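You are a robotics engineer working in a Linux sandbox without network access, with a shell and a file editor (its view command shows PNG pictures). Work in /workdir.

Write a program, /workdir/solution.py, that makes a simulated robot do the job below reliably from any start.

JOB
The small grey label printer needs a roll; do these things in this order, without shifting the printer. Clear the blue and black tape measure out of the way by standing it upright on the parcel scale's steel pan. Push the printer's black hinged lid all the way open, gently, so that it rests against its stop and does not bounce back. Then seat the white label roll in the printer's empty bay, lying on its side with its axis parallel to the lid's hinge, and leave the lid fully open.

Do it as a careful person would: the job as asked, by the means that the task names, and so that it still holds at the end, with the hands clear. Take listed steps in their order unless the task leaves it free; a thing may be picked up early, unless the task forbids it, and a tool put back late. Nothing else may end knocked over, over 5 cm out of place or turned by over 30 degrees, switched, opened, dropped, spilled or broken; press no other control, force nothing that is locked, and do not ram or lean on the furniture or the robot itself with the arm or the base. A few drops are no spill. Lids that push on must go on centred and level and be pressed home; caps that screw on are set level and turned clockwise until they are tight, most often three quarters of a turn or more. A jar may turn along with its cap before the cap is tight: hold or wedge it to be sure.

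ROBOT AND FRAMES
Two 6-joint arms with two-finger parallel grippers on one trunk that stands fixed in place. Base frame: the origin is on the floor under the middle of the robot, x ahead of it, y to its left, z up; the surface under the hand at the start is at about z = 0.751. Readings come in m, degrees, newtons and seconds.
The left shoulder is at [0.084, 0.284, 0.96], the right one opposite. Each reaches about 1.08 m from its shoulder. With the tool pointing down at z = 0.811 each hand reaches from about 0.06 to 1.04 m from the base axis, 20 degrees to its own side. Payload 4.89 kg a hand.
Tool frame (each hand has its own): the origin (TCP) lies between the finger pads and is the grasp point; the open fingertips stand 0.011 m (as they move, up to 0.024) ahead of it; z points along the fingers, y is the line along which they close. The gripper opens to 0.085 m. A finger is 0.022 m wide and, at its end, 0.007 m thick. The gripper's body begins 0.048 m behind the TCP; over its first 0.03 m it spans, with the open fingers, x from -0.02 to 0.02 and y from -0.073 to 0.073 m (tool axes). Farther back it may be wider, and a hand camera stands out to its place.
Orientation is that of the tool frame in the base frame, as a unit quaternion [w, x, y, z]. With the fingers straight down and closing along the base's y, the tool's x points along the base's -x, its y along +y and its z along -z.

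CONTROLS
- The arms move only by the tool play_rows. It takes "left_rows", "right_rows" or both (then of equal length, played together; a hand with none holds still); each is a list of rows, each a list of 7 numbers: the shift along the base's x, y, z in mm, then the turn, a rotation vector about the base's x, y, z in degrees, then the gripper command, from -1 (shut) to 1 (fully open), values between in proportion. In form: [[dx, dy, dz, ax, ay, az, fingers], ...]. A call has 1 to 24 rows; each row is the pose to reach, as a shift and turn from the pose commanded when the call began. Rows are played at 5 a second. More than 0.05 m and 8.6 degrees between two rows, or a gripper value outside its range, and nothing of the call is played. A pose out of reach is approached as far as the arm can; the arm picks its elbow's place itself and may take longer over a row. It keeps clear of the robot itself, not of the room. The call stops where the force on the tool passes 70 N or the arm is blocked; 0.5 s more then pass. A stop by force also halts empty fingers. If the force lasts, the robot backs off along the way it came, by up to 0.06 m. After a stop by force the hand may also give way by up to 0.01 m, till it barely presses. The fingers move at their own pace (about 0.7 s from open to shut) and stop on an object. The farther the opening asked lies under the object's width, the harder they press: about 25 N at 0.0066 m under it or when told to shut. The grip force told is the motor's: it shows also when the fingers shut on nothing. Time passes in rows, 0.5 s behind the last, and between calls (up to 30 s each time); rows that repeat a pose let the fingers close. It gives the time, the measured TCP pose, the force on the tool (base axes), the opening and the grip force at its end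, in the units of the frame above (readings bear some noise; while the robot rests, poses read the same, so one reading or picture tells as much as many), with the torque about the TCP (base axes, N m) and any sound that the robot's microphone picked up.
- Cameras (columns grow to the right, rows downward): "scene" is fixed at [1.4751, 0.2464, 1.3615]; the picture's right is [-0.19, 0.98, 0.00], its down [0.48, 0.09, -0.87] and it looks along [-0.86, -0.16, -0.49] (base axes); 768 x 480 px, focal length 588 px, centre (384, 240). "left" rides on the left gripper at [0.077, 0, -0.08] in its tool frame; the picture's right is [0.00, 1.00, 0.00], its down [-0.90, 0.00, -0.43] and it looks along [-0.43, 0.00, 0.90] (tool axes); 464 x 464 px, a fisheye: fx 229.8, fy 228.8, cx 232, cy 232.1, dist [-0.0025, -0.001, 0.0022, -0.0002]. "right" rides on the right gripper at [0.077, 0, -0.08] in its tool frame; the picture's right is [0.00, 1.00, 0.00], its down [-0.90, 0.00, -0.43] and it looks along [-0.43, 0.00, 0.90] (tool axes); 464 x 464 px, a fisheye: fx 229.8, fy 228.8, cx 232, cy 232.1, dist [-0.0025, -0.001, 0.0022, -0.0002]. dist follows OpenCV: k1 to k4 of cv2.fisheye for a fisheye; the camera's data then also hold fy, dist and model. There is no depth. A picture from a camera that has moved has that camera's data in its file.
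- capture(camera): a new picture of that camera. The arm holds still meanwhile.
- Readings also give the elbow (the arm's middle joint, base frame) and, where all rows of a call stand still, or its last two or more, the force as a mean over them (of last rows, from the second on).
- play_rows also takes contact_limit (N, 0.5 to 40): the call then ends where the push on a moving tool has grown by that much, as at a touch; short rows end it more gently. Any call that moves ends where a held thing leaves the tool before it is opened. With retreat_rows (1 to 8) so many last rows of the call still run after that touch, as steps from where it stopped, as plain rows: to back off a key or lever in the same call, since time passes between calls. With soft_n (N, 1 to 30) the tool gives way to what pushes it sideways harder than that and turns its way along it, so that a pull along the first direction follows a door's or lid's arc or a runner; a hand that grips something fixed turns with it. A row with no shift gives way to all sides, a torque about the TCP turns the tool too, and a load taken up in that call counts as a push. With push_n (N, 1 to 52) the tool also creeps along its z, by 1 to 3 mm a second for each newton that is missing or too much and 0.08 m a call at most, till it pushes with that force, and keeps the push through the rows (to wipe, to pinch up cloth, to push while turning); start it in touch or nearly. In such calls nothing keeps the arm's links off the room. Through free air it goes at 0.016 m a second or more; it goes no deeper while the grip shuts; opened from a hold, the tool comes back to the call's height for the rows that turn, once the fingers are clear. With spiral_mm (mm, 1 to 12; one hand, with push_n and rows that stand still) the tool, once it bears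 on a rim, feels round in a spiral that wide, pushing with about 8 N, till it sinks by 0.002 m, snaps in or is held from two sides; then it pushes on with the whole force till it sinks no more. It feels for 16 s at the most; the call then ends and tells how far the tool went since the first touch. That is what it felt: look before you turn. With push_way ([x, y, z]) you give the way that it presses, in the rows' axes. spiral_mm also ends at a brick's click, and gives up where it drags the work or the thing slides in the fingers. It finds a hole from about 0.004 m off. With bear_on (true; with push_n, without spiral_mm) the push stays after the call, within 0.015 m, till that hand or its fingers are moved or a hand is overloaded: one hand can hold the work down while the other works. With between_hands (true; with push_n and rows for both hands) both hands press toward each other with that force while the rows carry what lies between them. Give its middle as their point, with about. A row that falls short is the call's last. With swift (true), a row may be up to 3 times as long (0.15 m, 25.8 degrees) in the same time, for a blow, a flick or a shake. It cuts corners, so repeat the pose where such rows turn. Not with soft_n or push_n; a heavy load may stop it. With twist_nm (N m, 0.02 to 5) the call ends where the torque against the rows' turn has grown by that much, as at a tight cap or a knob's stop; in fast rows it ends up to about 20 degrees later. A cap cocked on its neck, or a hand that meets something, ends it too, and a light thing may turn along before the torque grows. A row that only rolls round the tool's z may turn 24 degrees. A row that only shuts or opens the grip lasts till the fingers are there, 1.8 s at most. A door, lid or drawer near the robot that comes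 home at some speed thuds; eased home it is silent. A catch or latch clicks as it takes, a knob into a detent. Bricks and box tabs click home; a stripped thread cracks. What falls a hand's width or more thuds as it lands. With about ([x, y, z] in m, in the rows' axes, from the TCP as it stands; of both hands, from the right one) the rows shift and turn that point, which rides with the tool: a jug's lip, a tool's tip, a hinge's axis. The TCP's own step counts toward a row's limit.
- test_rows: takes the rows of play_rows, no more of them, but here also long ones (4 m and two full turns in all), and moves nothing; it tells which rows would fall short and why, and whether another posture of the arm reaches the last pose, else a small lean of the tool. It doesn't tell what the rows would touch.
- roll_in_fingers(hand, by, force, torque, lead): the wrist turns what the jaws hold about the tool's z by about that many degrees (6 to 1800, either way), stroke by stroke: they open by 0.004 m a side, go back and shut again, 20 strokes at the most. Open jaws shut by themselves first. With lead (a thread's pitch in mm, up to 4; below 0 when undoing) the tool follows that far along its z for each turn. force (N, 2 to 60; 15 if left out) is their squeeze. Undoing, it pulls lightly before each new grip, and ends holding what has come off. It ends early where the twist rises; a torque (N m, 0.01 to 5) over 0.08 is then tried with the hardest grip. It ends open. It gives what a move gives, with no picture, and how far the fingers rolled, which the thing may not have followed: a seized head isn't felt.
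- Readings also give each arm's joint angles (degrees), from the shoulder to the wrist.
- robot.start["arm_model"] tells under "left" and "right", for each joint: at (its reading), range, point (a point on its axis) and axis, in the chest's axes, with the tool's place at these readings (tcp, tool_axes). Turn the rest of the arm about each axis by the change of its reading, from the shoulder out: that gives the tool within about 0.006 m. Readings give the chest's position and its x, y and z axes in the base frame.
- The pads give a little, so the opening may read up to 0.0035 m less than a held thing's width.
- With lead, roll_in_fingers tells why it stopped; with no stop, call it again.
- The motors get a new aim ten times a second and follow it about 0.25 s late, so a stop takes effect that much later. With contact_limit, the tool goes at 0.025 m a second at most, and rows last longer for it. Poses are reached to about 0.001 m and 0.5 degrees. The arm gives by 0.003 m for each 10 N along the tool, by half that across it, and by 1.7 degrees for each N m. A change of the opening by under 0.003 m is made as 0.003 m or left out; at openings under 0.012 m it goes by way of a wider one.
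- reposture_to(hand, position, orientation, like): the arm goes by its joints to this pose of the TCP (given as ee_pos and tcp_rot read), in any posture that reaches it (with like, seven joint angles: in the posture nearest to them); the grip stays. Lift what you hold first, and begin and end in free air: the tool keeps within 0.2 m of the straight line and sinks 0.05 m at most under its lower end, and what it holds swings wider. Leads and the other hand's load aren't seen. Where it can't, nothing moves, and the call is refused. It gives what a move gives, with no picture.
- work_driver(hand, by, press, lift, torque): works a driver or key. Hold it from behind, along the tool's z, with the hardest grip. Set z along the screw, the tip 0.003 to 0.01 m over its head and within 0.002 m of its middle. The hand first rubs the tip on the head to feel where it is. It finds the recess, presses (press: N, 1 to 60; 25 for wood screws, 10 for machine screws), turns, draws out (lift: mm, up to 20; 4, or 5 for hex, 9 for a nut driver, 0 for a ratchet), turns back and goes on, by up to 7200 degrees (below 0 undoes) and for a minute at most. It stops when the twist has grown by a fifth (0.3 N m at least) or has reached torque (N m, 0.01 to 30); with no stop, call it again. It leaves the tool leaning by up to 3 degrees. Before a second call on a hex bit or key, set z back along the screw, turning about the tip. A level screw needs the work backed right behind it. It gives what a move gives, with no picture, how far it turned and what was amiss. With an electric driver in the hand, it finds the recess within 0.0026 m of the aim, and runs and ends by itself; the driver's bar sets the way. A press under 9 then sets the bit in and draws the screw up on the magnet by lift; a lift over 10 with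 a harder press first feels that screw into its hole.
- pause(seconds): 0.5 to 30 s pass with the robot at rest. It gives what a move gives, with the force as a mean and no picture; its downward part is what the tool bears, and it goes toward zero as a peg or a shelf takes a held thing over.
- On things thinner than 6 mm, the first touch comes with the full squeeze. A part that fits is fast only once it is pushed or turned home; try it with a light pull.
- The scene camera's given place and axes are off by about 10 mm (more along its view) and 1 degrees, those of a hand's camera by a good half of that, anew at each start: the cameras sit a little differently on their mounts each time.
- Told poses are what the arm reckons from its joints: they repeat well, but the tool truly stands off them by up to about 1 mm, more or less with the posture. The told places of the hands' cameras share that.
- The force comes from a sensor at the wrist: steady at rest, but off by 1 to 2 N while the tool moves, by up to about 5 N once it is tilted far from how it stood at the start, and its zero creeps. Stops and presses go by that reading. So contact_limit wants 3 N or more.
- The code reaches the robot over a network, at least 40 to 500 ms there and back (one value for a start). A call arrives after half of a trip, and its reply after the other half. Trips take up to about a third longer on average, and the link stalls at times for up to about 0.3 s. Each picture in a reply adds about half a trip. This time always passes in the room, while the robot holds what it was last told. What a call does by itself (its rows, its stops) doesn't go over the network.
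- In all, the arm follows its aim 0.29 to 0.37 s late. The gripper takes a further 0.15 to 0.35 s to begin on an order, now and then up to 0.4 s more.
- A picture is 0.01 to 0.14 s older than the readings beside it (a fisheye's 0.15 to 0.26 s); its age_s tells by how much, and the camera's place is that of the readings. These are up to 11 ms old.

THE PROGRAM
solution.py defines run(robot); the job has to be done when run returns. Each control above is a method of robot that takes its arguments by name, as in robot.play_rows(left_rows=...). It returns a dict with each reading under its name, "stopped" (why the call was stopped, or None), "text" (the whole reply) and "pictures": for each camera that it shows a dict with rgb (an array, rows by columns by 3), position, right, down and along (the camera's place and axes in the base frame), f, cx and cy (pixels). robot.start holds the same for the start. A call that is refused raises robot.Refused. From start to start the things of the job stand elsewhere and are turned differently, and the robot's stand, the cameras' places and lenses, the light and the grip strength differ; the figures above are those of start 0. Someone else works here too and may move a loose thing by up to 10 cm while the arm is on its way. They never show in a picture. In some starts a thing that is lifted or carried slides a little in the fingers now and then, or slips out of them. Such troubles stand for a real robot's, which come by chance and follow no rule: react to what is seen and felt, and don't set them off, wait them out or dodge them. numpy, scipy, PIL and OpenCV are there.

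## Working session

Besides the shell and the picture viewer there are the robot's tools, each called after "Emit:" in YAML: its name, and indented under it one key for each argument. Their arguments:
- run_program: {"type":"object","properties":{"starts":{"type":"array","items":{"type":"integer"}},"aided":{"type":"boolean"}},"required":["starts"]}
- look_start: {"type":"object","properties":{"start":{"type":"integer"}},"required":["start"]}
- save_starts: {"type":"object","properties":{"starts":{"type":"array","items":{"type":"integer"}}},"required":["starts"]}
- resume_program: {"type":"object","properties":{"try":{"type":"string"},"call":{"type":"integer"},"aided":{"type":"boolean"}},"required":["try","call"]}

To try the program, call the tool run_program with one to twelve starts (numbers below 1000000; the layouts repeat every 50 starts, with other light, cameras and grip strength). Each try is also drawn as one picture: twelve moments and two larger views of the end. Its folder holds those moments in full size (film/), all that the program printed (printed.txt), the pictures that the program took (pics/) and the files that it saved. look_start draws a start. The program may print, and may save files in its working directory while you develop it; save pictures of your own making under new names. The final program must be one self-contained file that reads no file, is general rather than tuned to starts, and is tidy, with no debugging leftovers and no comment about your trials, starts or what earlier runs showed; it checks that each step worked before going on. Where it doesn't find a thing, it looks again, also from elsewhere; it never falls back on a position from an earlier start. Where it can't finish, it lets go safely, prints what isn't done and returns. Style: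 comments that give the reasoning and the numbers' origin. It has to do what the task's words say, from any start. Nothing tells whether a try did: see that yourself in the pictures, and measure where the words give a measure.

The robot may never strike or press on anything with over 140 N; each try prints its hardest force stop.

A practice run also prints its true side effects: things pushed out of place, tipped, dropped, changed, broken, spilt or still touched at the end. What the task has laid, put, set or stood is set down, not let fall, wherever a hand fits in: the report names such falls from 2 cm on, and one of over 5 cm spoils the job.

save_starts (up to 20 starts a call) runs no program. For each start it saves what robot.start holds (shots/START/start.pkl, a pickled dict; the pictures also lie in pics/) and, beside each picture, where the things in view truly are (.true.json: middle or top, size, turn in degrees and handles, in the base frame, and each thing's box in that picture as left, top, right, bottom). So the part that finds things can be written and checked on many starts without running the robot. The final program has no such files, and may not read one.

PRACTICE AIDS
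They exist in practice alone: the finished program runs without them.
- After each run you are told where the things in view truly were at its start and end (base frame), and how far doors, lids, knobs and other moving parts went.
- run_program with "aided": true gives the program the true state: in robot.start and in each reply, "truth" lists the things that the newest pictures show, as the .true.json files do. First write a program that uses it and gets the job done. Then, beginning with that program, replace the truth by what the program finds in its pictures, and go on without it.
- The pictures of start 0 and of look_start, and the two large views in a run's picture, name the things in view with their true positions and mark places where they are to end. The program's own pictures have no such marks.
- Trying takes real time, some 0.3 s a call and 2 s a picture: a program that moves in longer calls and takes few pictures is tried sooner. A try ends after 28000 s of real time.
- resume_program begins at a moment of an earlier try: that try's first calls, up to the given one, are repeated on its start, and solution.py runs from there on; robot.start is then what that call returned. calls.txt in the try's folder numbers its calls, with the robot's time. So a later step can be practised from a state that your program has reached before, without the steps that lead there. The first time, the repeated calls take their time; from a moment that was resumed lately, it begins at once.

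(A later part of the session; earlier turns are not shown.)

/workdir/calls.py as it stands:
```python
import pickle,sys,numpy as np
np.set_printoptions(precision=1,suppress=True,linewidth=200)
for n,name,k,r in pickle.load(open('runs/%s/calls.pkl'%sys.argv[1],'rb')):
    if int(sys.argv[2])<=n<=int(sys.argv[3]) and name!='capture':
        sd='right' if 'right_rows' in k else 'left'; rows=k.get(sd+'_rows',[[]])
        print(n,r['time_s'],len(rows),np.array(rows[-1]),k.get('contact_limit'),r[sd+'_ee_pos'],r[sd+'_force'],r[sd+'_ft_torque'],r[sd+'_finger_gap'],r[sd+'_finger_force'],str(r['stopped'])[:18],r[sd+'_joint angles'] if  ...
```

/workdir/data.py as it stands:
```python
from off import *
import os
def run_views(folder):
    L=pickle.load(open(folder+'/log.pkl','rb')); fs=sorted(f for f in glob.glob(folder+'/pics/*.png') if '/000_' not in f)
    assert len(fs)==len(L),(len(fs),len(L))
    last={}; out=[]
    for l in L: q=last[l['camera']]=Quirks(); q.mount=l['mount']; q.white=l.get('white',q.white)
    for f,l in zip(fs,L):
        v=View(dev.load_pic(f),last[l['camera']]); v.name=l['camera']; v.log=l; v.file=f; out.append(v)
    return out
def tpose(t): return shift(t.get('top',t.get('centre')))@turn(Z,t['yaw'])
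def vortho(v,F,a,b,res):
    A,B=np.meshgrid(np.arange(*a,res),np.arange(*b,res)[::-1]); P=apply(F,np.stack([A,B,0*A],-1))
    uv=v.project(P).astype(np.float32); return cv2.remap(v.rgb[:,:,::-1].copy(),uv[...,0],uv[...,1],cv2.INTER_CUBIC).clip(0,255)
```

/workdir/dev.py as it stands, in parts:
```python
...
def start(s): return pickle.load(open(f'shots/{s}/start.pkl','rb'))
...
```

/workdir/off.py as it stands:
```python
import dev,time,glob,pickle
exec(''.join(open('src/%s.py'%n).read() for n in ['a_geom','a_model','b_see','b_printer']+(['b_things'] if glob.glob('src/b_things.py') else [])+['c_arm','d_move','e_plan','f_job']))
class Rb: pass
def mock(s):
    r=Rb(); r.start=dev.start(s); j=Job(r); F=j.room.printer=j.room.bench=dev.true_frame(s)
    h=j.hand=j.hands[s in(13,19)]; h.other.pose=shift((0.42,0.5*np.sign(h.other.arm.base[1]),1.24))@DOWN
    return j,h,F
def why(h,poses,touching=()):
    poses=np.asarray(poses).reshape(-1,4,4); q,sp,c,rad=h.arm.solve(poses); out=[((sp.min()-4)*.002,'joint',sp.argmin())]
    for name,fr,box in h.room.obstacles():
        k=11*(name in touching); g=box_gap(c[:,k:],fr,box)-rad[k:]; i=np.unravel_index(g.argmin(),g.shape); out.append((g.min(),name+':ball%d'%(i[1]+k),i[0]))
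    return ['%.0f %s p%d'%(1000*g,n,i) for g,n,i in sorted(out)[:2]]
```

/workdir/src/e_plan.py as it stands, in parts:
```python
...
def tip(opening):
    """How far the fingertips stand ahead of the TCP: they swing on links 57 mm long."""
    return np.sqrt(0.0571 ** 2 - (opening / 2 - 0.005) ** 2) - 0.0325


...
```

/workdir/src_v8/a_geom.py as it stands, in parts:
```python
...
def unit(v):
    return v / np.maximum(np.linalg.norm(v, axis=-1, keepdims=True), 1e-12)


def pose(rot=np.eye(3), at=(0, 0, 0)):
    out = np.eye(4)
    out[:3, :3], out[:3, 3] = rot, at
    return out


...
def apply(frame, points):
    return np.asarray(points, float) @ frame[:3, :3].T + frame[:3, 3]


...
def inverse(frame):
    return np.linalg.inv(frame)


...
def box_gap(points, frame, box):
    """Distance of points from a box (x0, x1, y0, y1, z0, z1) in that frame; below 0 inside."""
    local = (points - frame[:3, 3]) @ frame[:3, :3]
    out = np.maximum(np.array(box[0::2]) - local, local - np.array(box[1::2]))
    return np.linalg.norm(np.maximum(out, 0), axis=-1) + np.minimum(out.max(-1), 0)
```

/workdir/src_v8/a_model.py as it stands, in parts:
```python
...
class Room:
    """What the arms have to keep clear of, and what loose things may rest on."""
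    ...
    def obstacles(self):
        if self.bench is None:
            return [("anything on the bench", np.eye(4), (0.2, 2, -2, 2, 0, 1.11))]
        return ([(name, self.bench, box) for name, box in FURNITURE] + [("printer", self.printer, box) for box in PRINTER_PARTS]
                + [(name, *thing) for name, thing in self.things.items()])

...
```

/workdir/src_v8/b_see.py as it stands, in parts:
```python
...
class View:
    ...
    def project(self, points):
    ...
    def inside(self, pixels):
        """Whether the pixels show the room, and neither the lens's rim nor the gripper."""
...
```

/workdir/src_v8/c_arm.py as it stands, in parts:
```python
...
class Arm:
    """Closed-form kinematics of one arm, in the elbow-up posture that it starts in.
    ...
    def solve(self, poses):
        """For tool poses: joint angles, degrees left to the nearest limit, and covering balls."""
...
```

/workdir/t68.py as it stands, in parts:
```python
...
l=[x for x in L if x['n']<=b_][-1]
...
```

View /workdir/runs/044_start169/film.png

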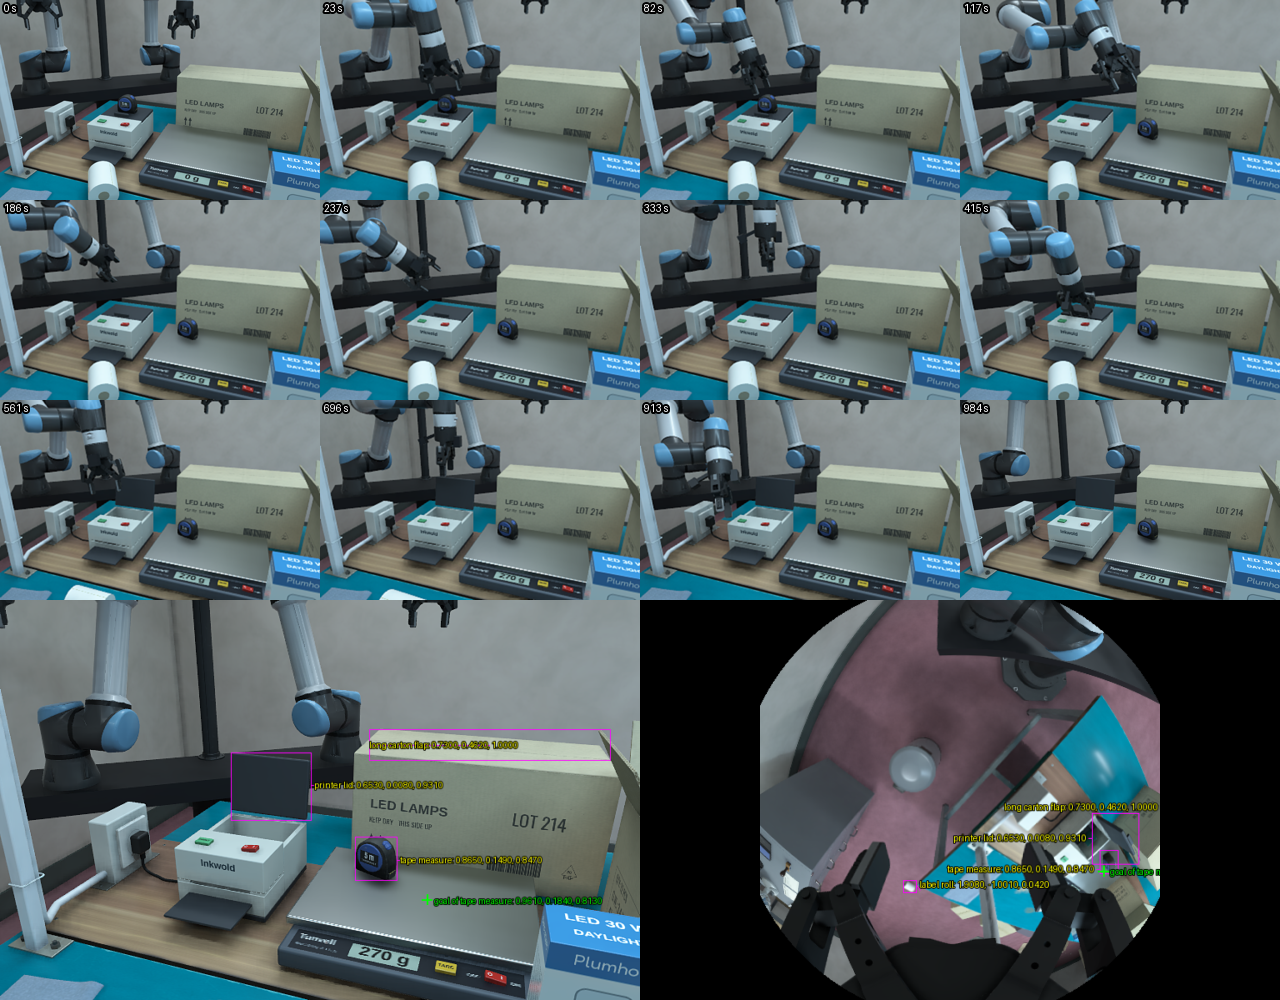

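```bash
cd /workdir && python3 calls.py 044_start169 57 61; python3 calls.py 044_start169 83 87; python3 calls.py 044_start169 101 105; cat t68.py; python3 t68.py 044_start169 55 61; cat > t84.py <<'E'
from data import *
import sys
f='runs/'+sys.argv[1]
C={c[0]:c for c in pickle.load(open(f+'/calls.pkl','rb'))}; L={l['n']:l for l in pickle.load(open(f+'/log.pkl','rb'))}
for n in map(int,sys.argv[2:]):
    r=C[n][3]; P=pose(Rotation.from_quat(np.roll(r['right_tcp_rot'],-1)).as_matrix(),r['right_ee_pos'])
    t=L[max(k for k in L if k<n)]['truth']['label roll']; R=tpose(t); H=inverse(R)@P
    q=apply(H,tip(0.08)*Z); past=np.hypot(*q[1:])/np.hypot(*H[1:3,2]); print(n,'along',q[0]-past*H[0,2],'past',past,'lean',np.degrees(np.arcsin(H[0,2])),t)
E
python3 t84.py 044_start169 59 84 102;python3 t84.py 043_start169 229
```

```text
57 678.1 1 [ 0.5 -1.3 -0.2 -0.  -0.3  0.7  1. ] None [1.0187, -0.2338, 0.858] [1.3, 0.1, -0.2] [0.02, 0.15, -0.02] 0.0849 0.0 None 
58 681.8 14 [ 31.2 -17.  -60.3  -0.    0.   -0.    1. ] 4.0 [1.0498, -0.2502, 0.7974] [0.7, -0.1, -0.4] [0.04, 0.08, 0.01] 0.0849 0.0 None 
59 683.9 4 [ 0.  0.  0.  0.  0.  0. -1.] None [1.0498, -0.2504, 0.7971] [1.9, 1.1, 0.9] [-0.04, 0.13, -0.03] 0.0795 40.4 None 
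60 685.9 4 [ 0.  0. 30.  0.  0.  0. -1.] None [1.0507, -0.2496, 0.8448] [-3.3, -0.1, 15.3] [-0.13, 0.08, -0.01] 0.0207 9.1 stopped in row 4 ( 
61 689.3 4 [0. 0. 0. 0. 0. 0. 1.] None [1.0515, -0.2497, 0.8458] [0.5, 0.3, 0.0] [0.02, 0.08, -0.02] 0.0852 0.1 None 
83 756.9 14 [ 34.3 -21.8 -57.    0.    0.    0.    1. ] 4.0 [1.0616, -0.265, 0.7968] [0.7, 0.4, -0.7] [-0.01, 0.06, -0.02] 0.0852 0.0 None 
84 759.0 4 [ 0.  0.  0.  0.  0.  0. -1.] None [1.0615, -0.265, 0.7968] [0.7, 0.1, -0.4] [0.03, 0.04, 0.04] 0.0795 40.0 None 
85 760.7 4 [ 0.  0. 30.  0.  0.  0. -1.] None [1.0613, -0.2652, 0.8261] [1.0, -0.1, -4.5] [-0.06, 0.2, -0.03] 0.0795 40.4 None 
86 767.2 24 [-552.9  312.2  150.5   20.1   27.1   11.5   -1. ] 5 [0.9503, -0.2022, 0.8457] [0.7, 0.0, -0.6] [0.04, 0.09, -0.03] 0.0273 1.9 stopped in row 6 ( 
87 769.9 4 [0. 0. 0. 0. 0. 0. 1.] None [0.9503, -0.2022, 0.8458] [0.9, -0.4, -0.1] [0.1, 0.11, -0.01] 0.0852 0.1 None 
101 811.3 14 [ 32.2 -15.2 -60.3   0.    0.    0.    1. ] 4.0 [1.0429, -0.2315, 0.7936] [0.6, -0.1, -0.1] [0.06, 0.12, 0.0] 0.0852 0.1 None 
102 813.6 4 [ 0.  0.  0.  0.  0.  0. -1.] None [1.0427, -0.2317, 0.7941] [0.5, -0.1, 0.0] [0.03, 0.13, 0.0] 0.0795 40.0 None 
103 815.3 4 [ 0.  0. 30.  0.  0.  0. -1.] None [1.0431, -0.232, 0.8229] [1.0, -0.1, -4.8] [0.05, 0.08, -0.04] 0.0795 40.4 None 
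104 817.2 24 [-181.4   92.   122.4   34.3   -0.4 -129.7   -1. ] 5 [1.032, -0.2261, 0.8334] [0.5, -0.1, -0.2] [0.08, 0.09, 0.0] 0.012 2.0 stopped in row 3 ( 
105 819.7 4 [0. 0. 0. 0. 0. 0. 1.] None [1.032, -0.2261, 0.8334] [1.0, -0.2, -0.4] [0.08, 0.14, -0.02] 0.0849 0.0 None 
from data import *
import sys
run='runs/'+sys.argv[1]; a,b_=int(sys.argv[2]),int(sys.argv[3])
C=pickle.load(open(run+'/calls.pkl','rb')); L=pickle.load(open(run+'/log.pkl','rb'))
l=[x for x in L if x['n']<=b_][-1]
st=dev.start(20); arm=Arm(st,'left')
room=Room(); room.printer,room.bench,room.pan,room.things=l['printer'],l['bench'],l['pan'],l['things']
for n,name,k,r in C:
    if a<=n<=b_:
        if name=='capture': continue
        P=pose(Rotation.from_quat(np.roll(r['left_tcp_rot'],-1)).as_matrix(),r['left_ee_pos'])
        q,sp,c,rad=arm.solve(P)
        out=[]
        for nm,f,b in room.obstacles():
            g=box_gap(c[0],f,b)-rad; g[:len(HAND_BALLS)]=9
            out.append((round(float(g.min()),4),nm,int(g.argmin()),apply(inverse(room.bench),c[0,g.argmin()]).round(3).tolist()))
        D=np.linalg.norm(c[0,:18,None]-c[0,25:46],axis=-1)-rad[:18,None]-rad[25:46]
        print(n,r['time_s'],r['left_joint angles'],sorted(out)[:2],'self',D.min().round(3),np.unravel_index(D.argmin(),D.shape),[x for x in r['text'].split('\n') if 'leant' in x])
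55 676.5 [-33.8, -17.8, 0.0, 90.4, 72.5, 90.0, -33.7] [(0.2105, 'bench', 18, [0.599, 0.095, 0.091]), (0.3341, 'shut carton', 18, [0.599, 0.095, 0.091])] self 0.075 (np.int64(16), np.int64(20)) []
57 678.1 [-33.8, -17.8, 0.0, 90.4, 72.5, 90.0, -33.7] [(0.2105, 'bench', 18, [0.599, 0.095, 0.091]), (0.3341, 'shut carton', 18, [0.599, 0.095, 0.091])] self 0.075 (np.int64(16), np.int64(20)) []
58 681.8 [-33.8, -17.8, 0.0, 90.4, 72.5, 90.0, -33.7] [(0.2105, 'bench', 18, [0.599, 0.095, 0.091]), (0.3341, 'shut carton', 18, [0.599, 0.095, 0.091])] self 0.075 (np.int64(16), np.int64(20)) ['the right forearm leant on something, up to 5 N']
59 683.9 [-33.8, -17.8, 0.0, 90.4, 72.5, 90.0, -33.7] [(0.2105, 'bench', 18, [0.599, 0.095, 0.091]), (0.3341, 'shut carton', 18, [0.599, 0.095, 0.091])] self 0.075 (np.int64(16), np.int64(20)) ['the right forearm leant on something, up to 13 N']
60 685.9 [-33.8, -17.8, 0.0, 90.4, 72.5, 90.0, -33.7] [(0.2104, 'bench', 18, [0.599, 0.095, 0.091]), (0.3338, 'shut carton', 18, [0.599, 0.095, 0.091])] self 0.075 (np.int64(16), np.int64(20)) ['the right forearm leant on something, up to 25 N']
61 689.3 [-33.8, -17.8, 0.0, 90.4, 72.5, 90.0, -33.7] [(0.2105, 'bench', 18, [0.599, 0.095, 0.091]), (0.3342, 'shut carton', 18, [0.599, 0.095, 0.091])] self 0.075 (np.int64(16), np.int64(20)) []
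59 along 0.036311505515409695 past 0.006067871169804635 lean -5.52006284328331 {'name': 'label roll', 'centre': [1.077, -0.225, 0.792], 'size': [0.1, 0.08, 0.08], 'yaw': -130.0, 'tilt': 180, 'foot_top_z': [0.752, 0.832]}
84 along 0.03486088960376052 past 0.006163794730597974 lean -6.3645567293207295 {'name': 'label roll', 'centre': [1.089, -0.242, 0.792], 'size': [0.1, 0.08, 0.08], 'yaw': -133.0, 'tilt': 159, 'foot_top_z': [0.74, 0.844]}
102 along 2.528132680632532e-05 past 0.009544970495849259 lean -5.994510289088149 {'name': 'label roll', 'centre': [1.045, -0.233, 0.792], 'size': [0.1, 0.08, 0.08], 'yaw': -127.0, 'tilt': 63, 'foot_top_z': [0.738, 0.846]}
229 along 0.035645393512410826 past 0.00528534190517679 lean -5.4441093320905445 {'name': 'label roll', 'centre': [1.077, -0.225, 0.792], 'size': [0.1, 0.08, 0.08], 'yaw': -130.0, 'tilt': 180, 'foot_top_z': [0.752, 0.832]}
```

```bash
cd /workdir && sed "s/left/right/g" t68.py > t68r.py && python3 t68r.py 044_start169 55 62; python3 t68r.py 044_start169 82 86;  python3 t68r.py 043_start169 225 232; ls runs/044_start169 runs/044_start169/film
```

```text
55 676.5 [7.5, 70.8, 0.0, 30.3, 126.2, 107.6, -47.0] [(0.0068, 'lamp post', 48, [-0.359, 0.155, 0.155]), (0.0384, 'lamp switch', 48, [-0.359, 0.155, 0.155])] self 0.06 (np.int64(11), np.int64(20)) []
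57 678.1 [7.4, 70.7, 0.0, 30.6, 126.5, 107.4, -47.6] [(0.0046, 'lamp post', 48, [-0.36, 0.157, 0.155]), (0.0373, 'lamp switch', 48, [-0.36, 0.157, 0.155])] self 0.061 (np.int64(11), np.int64(20)) []
58 681.8 [6.1, 83.7, 0.0, 12.8, 122.1, 106.8, -48.9] [(0.0104, 'lamp post', 48, [-0.391, 0.152, 0.093]), (0.0329, 'printer', 49, [-0.26, 0.053, 0.083])] self 0.062 (np.int64(11), np.int64(20)) ['the right forearm leant on something, up to 5 N']
59 683.9 [6.1, 83.5, 0.0, 13.3, 122.5, 106.9, -49.0] [(0.0108, 'lamp post', 48, [-0.391, 0.151, 0.093]), (0.0326, 'printer', 49, [-0.26, 0.053, 0.082])] self 0.062 (np.int64(11), np.int64(20)) ['the right forearm leant on something, up to 13 N']
60 685.9 [6.3, 80.6, 0.0, 13.0, 120.4, 107.5, -48.8] [(0.0114, 'lamp post', 48, [-0.388, 0.151, 0.136]), (0.0506, 'lamp switch', 48, [-0.388, 0.151, 0.136])] self 0.06 (np.int64(11), np.int64(20)) ['the right forearm leant on something, up to 25 N']
61 689.3 [6.3, 81.1, 0.0, 11.7, 119.3, 107.7, -48.7] [(0.0127, 'lamp post', 48, [-0.389, 0.149, 0.138]), (0.0498, 'lamp switch', 48, [-0.389, 0.149, 0.138])] self 0.06 (np.int64(11), np.int64(20)) []
62 692.4 [7.1, 71.5, 0.0, 26.7, 124.4, 107.2, -48.1] [(0.0055, 'lamp post', 48, [-0.367, 0.156, 0.17]), (0.024, 'lamp switch', 48, [-0.367, 0.156, 0.17])] self 0.061 (np.int64(11), np.int64(20)) []
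82 753.2 [7.8, 72.1, 0.0, 31.1, 132.1, 111.9, 133.1] [(0.0092, 'lamp post', 48, [-0.357, 0.153, 0.133]), (0.0537, 'printer', 49, [-0.224, 0.058, 0.12])] self 0.068 (np.int64(12), np.int64(20)) []
83 756.9 [6.2, 86.8, 0.0, 9.0, 125.2, 111.1, 131.6] [(0.0131, 'lamp post', 48, [-0.392, 0.149, 0.075]), (0.0182, 'printer', 49, [-0.262, 0.05, 0.063])] self 0.068 (np.int64(15), np.int64(20)) []
84 759.0 [6.2, 86.7, 0.0, 9.1, 125.2, 111.1, 131.6] [(0.0131, 'lamp post', 48, [-0.392, 0.149, 0.075]), (0.0181, 'printer', 49, [-0.262, 0.05, 0.063])] self 0.068 (np.int64(15), np.int64(20)) []
85 760.7 [6.2, 85.1, 0.0, 8.2, 122.5, 111.2, 131.6] [(0.0133, 'lamp post', 48, [-0.392, 0.149, 0.105]), (0.0426, 'printer', 49, [-0.262, 0.05, 0.093])] self 0.068 (np.int64(15), np.int64(20)) []
86 767.2 [10.0, 60.6, 0.0, 52.1, 135.8, 108.0, 136.1] [(0.0179, 'lamp post', 48, [-0.299, 0.172, 0.149]), (0.0691, 'printer', 49, [-0.162, 0.083, 0.139])] self 0.07 (np.int64(15), np.int64(20)) []
225 558.5 [7.7, 71.4, 0.0, 29.2, 125.4, 108.3, 133.6] [(0.0109, 'lamp post', 48, [-0.358, 0.151, 0.154]), (0.0415, 'lamp switch', 48, [-0.358, 0.151, 0.154])] self 0.07 (np.int64(15), np.int64(20)) []
227 560.2 [7.5, 70.9, 0.0, 30.1, 126.2, 107.6, 133.1] [(0.0077, 'lamp post', 48, [-0.359, 0.154, 0.154]), (0.0399, 'lamp switch', 48, [-0.359, 0.154, 0.154])] self 0.071 (np.int64(15), np.int64(20)) []
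228 564.1 [6.1, 83.7, 0.0, 12.7, 122.0, 107.0, 131.8] [(0.0127, 'lamp post', 48, [-0.39, 0.149, 0.094]), (0.0331, 'printer', 49, [-0.259, 0.052, 0.083])] self 0.071 (np.int64(15), np.int64(20)) []
229 566.2 [6.2, 83.9, 0.0, 12.3, 121.8, 107.2, 131.9] [(0.0131, 'lamp post', 48, [-0.39, 0.149, 0.094]), (0.0327, 'printer', 49, [-0.258, 0.051, 0.083])] self 0.071 (np.int64(15), np.int64(20)) []
230 568.2 [6.3, 81.3, 0.0, 12.0, 119.8, 107.6, 131.9] [(0.0144, 'lamp post', 48, [-0.387, 0.148, 0.132]), (0.0557, 'lamp switch', 48, [-0.387, 0.148, 0.132])] self 0.071 (np.int64(15), np.int64(20)) []
231 570.7 [6.2, 82.0, 0.0, 11.3, 119.7, 107.4, 131.9] [(0.0134, 'lamp post', 48, [-0.39, 0.149, 0.127]), (0.0591, 'lamp switch', 48, [-0.39, 0.149, 0.127])] self 0.071 (np.int64(15), np.int64(20)) []
232 573.6 [7.2, 72.0, 0.0, 25.6, 123.7, 107.8, 132.8] [(0.0092, 'lamp post', 48, [-0.366, 0.153, 0.171]), (0.0258, 'lamp switch', 48, [-0.366, 0.153, 0.171])] self 0.07 (np.int64(15), np.int64(20)) []
runs/044_start169:
calls.pkl
calls.txt
film
film.png
log.pkl
notes.txt
pics
printed.txt
solution.py

runs/044_start169/film:
00_0s.png
01_23s.png
02_82s.png
03_117s.png
04_186s.png
05_237s.png
06_333s.png
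07_415s.png
08_561s.png
09_696s.png
10_913s.png
11_984s.png
```

```bash
cd /workdir && cat > t85.py <<'E'
from data import *
import sys
tiles=[];cands=[]
for f in sorted(glob.glob('runs/04[0134]_*')):
    try: V=run_views(f)
    except Exception: continue
    B=V[-1].log['bench']; p=apply(B,(-0.38,0.235,0.093))
    for v in V:
        px=v.project(p); d=np.linalg.norm(p-v.eye)
        if v.dist is not None and np.linalg.norm(px-232)<190 and v.inside(px): cands.append((d,f,v,B,apply(inverse(B),v.eye)))
cands.sort(key=lambda c:c[0]); chosen=[]
for c in cands:
    if all(np.linalg.norm(unit(c[4]-(-0.38,0.235,0.093))-unit(o[4]-(-0.38,0.235,0.093)))>0.3 for o in chosen): chosen.append(c)
for d,f,v,B,e in chosen[:6]:
    print(f,v.log['n'],e.round(2))
    p=apply(B,(-0.38,0.235,0.093)); a=unit(p-v.eye); r=unit(np.cross(a,Z)); F=pose(np.array([r,np.cross(-a,r),-a]).T,p)
    im=vortho(v,F,(-0.1,0.1),(-0.1,0.1),0.0005).astype(np.uint8)
    for z in (0.04,0.093,0.15):
        P=apply(B,[(-0.395,0.26,z),(-0.395,0.224,z),(-0.36,0.224,z),(-0.36,0.26,z)])-v.eye; P=v.eye+P*d/(P@a)[:,None]; q=apply(inverse(F),P)
        cv2.polylines(im,[np.c_[200+q[:,0]/0.0005,200-q[:,1]/0.0005].astype(np.int32)],False,(0,0,255),1)
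    tiles.append(im)
while len(tiles)<6: tiles.append(0*tiles[0])
cv2.imwrite('m.png',np.vstack([np.hstack(tiles[:3]),np.hstack(tiles[3:])]))
E
python3 t85.py
```

```text
runs/041_start138 7 [-0.13 -0.13  0.19]
runs/041_start163 22 [-0.02 -0.05  0.33]
runs/041_start132 94 [-0.44 -0.34  0.08]
runs/041_start163 2 [0.17 0.17 0.44]
```

View /workdir/m.png

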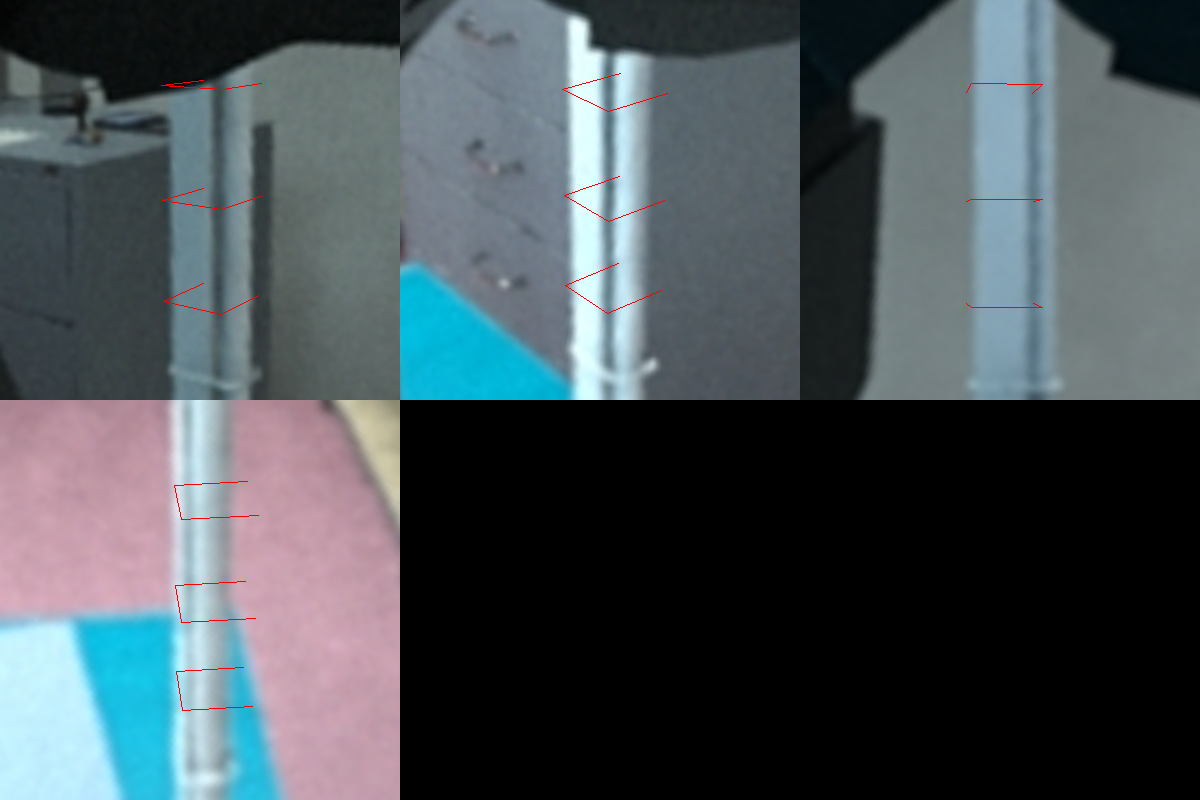

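```bash
cd /workdir && grep -l "leant" runs/*/notes.txt; grep -h "leant" runs/*/notes.txt | cut -c1-140 | head -30; cat > t86.py <<'E'
from data import *
import sys
st=dev.start(20)
np.set_printoptions(precision=3,suppress=True,linewidth=200)
for side in('left','right'): print(Arm(st,side).out, np.array(st['arm_model'][side]['point']))
f='runs/044_start169'; side='right'; arm=Arm(st,side)
C={c[0]:c for c in pickle.load(open(f+'/calls.pkl','rb'))}; l=pickle.load(open(f+'/log.pkl','rb'))[20]
room=Room(); room.printer,room.bench,room.pan,room.things=l['printer'],l['bench'],l['pan'],l['things']
r=C[59][3]; P=pose(Rotation.from_quat(np.roll(r[side+'_tcp_rot'],-1)).as_matrix(),r[side+'_ee_pos'])
q,sp,c,rad=arm.solve(P); print(q,r['right_joint angles'],r['right_elbow'],r['chest position'],st['chest position'])
for k in range(11,len(rad)):
    print(k,c[0,k],apply(inverse(room.bench),c[0,k]),rad[k],min((round(float(box_gap(c[0,k],f_,b)-rad[k]),3),n) for n,f_,b in room.obstacles()))
E
python3 t86.py
```

```text
runs/021_start35/notes.txt
runs/039_start120/notes.txt
runs/040_start104/notes.txt
runs/044_start169/notes.txt
   #39 stopped in row 3 (left hand): the arm was blocked (forearm on something outside); the commanded pose is now the measured one ['the le
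   #51 ['the left forearm leant on something, up to 70 N', 'hardest press of base, trunk or arm so far: 70 N', 'stops so far: 1', 'stopped i
   #52 ['the left forearm leant on something, up to 53 N', 'hardest press of base, trunk or arm so far: 70 N', 'stops so far: 1']
   #53 ['the left forearm leant on something, up to 59 N', 'hardest press of base, trunk or arm so far: 70 N', 'stops so far: 1']
   #54 ['the left forearm leant on something, up to 75 N', 'hardest press of base, trunk or arm so far: 70 N', 'stops so far: 2', 'stopped i
   #55 ['the left forearm leant on something, up to 37 N', 'hardest press of base, trunk or arm so far: 70 N', 'stops so far: 2']
   #115 ['the left forearm leant on something, up to 7 N']
   #116 ['the left forearm leant on something, up to 15 N']
   #58 ['the right forearm leant on something, up to 5 N']
   #59 ['the right forearm leant on something, up to 13 N']
   #60 ['the right forearm leant on something, up to 25 N', 'stopped in row 4 (right hand): the held thing left the tool']
[ 0.    -0.138 -0.007 -0.007 -0.134 -0.134] [[ 0.06   0.42   0.   ]
 [ 0.061  0.282  0.   ]
 [ 0.061  0.282  0.   ]
 [-0.004  0.413  0.42 ]
 [ 0.38   0.414  0.499]
 [ 0.381  0.287  0.499]
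 [ 0.481  0.288  0.399]]
[0.    0.138 0.007 0.007 0.134 0.134] [[ 0.06  -0.42   0.   ]
 [ 0.006 -0.293  0.   ]
 [ 0.006 -0.293  0.   ]
 [ 0.068 -0.409  0.425]
 [ 0.422 -0.257  0.498]
 [ 0.372 -0.14   0.498]
 [ 0.463 -0.101  0.398]]
[[  6.108  83.709  12.758 122.137 106.973 -48.897]] [6.1, 83.5, 0.0, 13.3, 122.5, 106.9, -49.0] [0.4789, -0.368, 1.008] [0.0001, 0.0002, 0.9599] [-0.0001, -0.0, 0.96]
11 [ 0.956 -0.294  0.872] [-0.415  0.045  0.002] 0.026 (0.023, 'roll')
12 [ 1.028 -0.193  0.891] [-0.407 -0.079  0.022] 0.034 (0.026, 'roll')
13 [ 1.001 -0.223  0.892] [-0.406 -0.039  0.023] 0.043 (0.018, 'roll')
14 [ 0.983 -0.213  0.926] [-0.386 -0.035  0.057] 0.043 (0.052, 'roll')
15 [ 0.966 -0.204  0.961] [-0.366 -0.032  0.092] 0.043 (0.087, 'roll')
16 [ 0.948 -0.194  0.995] [-0.346 -0.028  0.126] 0.043 (0.124, 'roll')
17 [ 0.935 -0.186  1.021] [-0.331 -0.025  0.152] 0.043 (0.145, 'printer')
18 [ 0.045 -0.283  0.96 ] [0.3   0.61  0.091] 0.062 (0.285, 'bench')
19 [ 0.115 -0.275  0.968] [0.25  0.56  0.098] 0.062 (0.251, 'bench')
20 [ 0.185 -0.268  0.976] [0.2   0.51  0.106] 0.062 (0.223, 'bench')
21 [ 0.255 -0.26   0.983] [0.151 0.46  0.114] 0.062 (0.201, 'bench')
22 [ 0.325 -0.253  0.991] [0.101 0.41  0.122] 0.062 (0.157, 'socket')
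23 [ 0.395 -0.245  0.999] [0.051 0.36  0.129] 0.062 (0.105, 'socket')
24 [ 0.465 -0.238  1.007] [0.002 0.31  0.137] 0.062 (0.073, 'socket')
25 [ 0.48  -0.375  1.007] [-0.096  0.407  0.137] 0.06 (0.092, 'socket')
26 [ 0.499 -0.373  1.004] [-0.11   0.393  0.135] 0.06 (0.082, 'socket')
27 [ 0.519 -0.37   1.002] [-0.123  0.379  0.133] 0.06 (0.072, 'socket')
28 [ 0.538 -0.368  1.   ] [-0.137  0.365  0.131] 0.059999999999999984 (0.064, 'socket')
29 [ 0.557 -0.365  0.998] [-0.15   0.351  0.128] 0.039 (0.077, 'socket')
30 [ 0.577 -0.363  0.996] [-0.164  0.337  0.126] 0.039 (0.071, 'socket')
31 [ 0.596 -0.361  0.993] [-0.177  0.323  0.124] 0.039 (0.066, 'socket')
32 [ 0.615 -0.358  0.991] [-0.191  0.309  0.122] 0.039 (0.064, 'socket')
33 [ 0.635 -0.356  0.989] [-0.204  0.295  0.12 ] 0.039 (0.065, 'socket')
34 [ 0.654 -0.353  0.987] [-0.218  0.281  0.117] 0.039 (0.067, 'socket')
35 [ 0.673 -0.351  0.984] [-0.231  0.267  0.115] 0.039 (0.071, 'socket')
36 [ 0.693 -0.348  0.982] [-0.245  0.253  0.113] 0.039 (0.076, 'lamp post')
37 [ 0.712 -0.346  0.98 ] [-0.258  0.239  0.111] 0.03900000000000001 (0.063, 'lamp post')
38 [ 0.731 -0.344  0.978] [-0.272  0.225  0.109] 0.0415 (0.047, 'lamp post')
39 [ 0.75  -0.341  0.976] [-0.285  0.211  0.106] 0.044 (0.032, 'lamp post')
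40 [ 0.77  -0.339  0.973] [-0.299  0.197  0.104] 0.044 (0.023, 'lamp post')
41 [ 0.789 -0.336  0.971] [-0.312  0.183  0.102] 0.044 (0.019, 'lamp post')
42 [ 0.808 -0.334  0.969] [-0.326  0.169  0.1  ] 0.044 (0.021, 'lamp post')
43 [ 0.828 -0.332  0.967] [-0.339  0.155  0.097] 0.044 (0.028, 'lamp post')
44 [ 0.847 -0.329  0.965] [-0.353  0.141  0.095] 0.044 (0.04, 'lamp post')
45 [ 0.866 -0.327  0.962] [-0.366  0.126  0.093] 0.044 (0.054, 'lamp post')
46 [ 0.86  -0.264  0.962] [-0.321  0.082  0.093] 0.042 (0.098, 'printer')
47 [ 0.889 -0.197  0.98 ] [-0.301  0.011  0.11 ] 0.042 (0.096, 'printer')
48 [ 0.87  -0.361  0.962] [-0.391  0.151  0.093] 0.062 (0.011, 'lamp post')
49 [ 0.831 -0.203  0.952] [-0.26   0.053  0.082] 0.058 (0.033, 'printer')
50 [ 0.931 -0.185  1.027] [-0.327 -0.025  0.158] 0.058 (0.133, 'printer')
```

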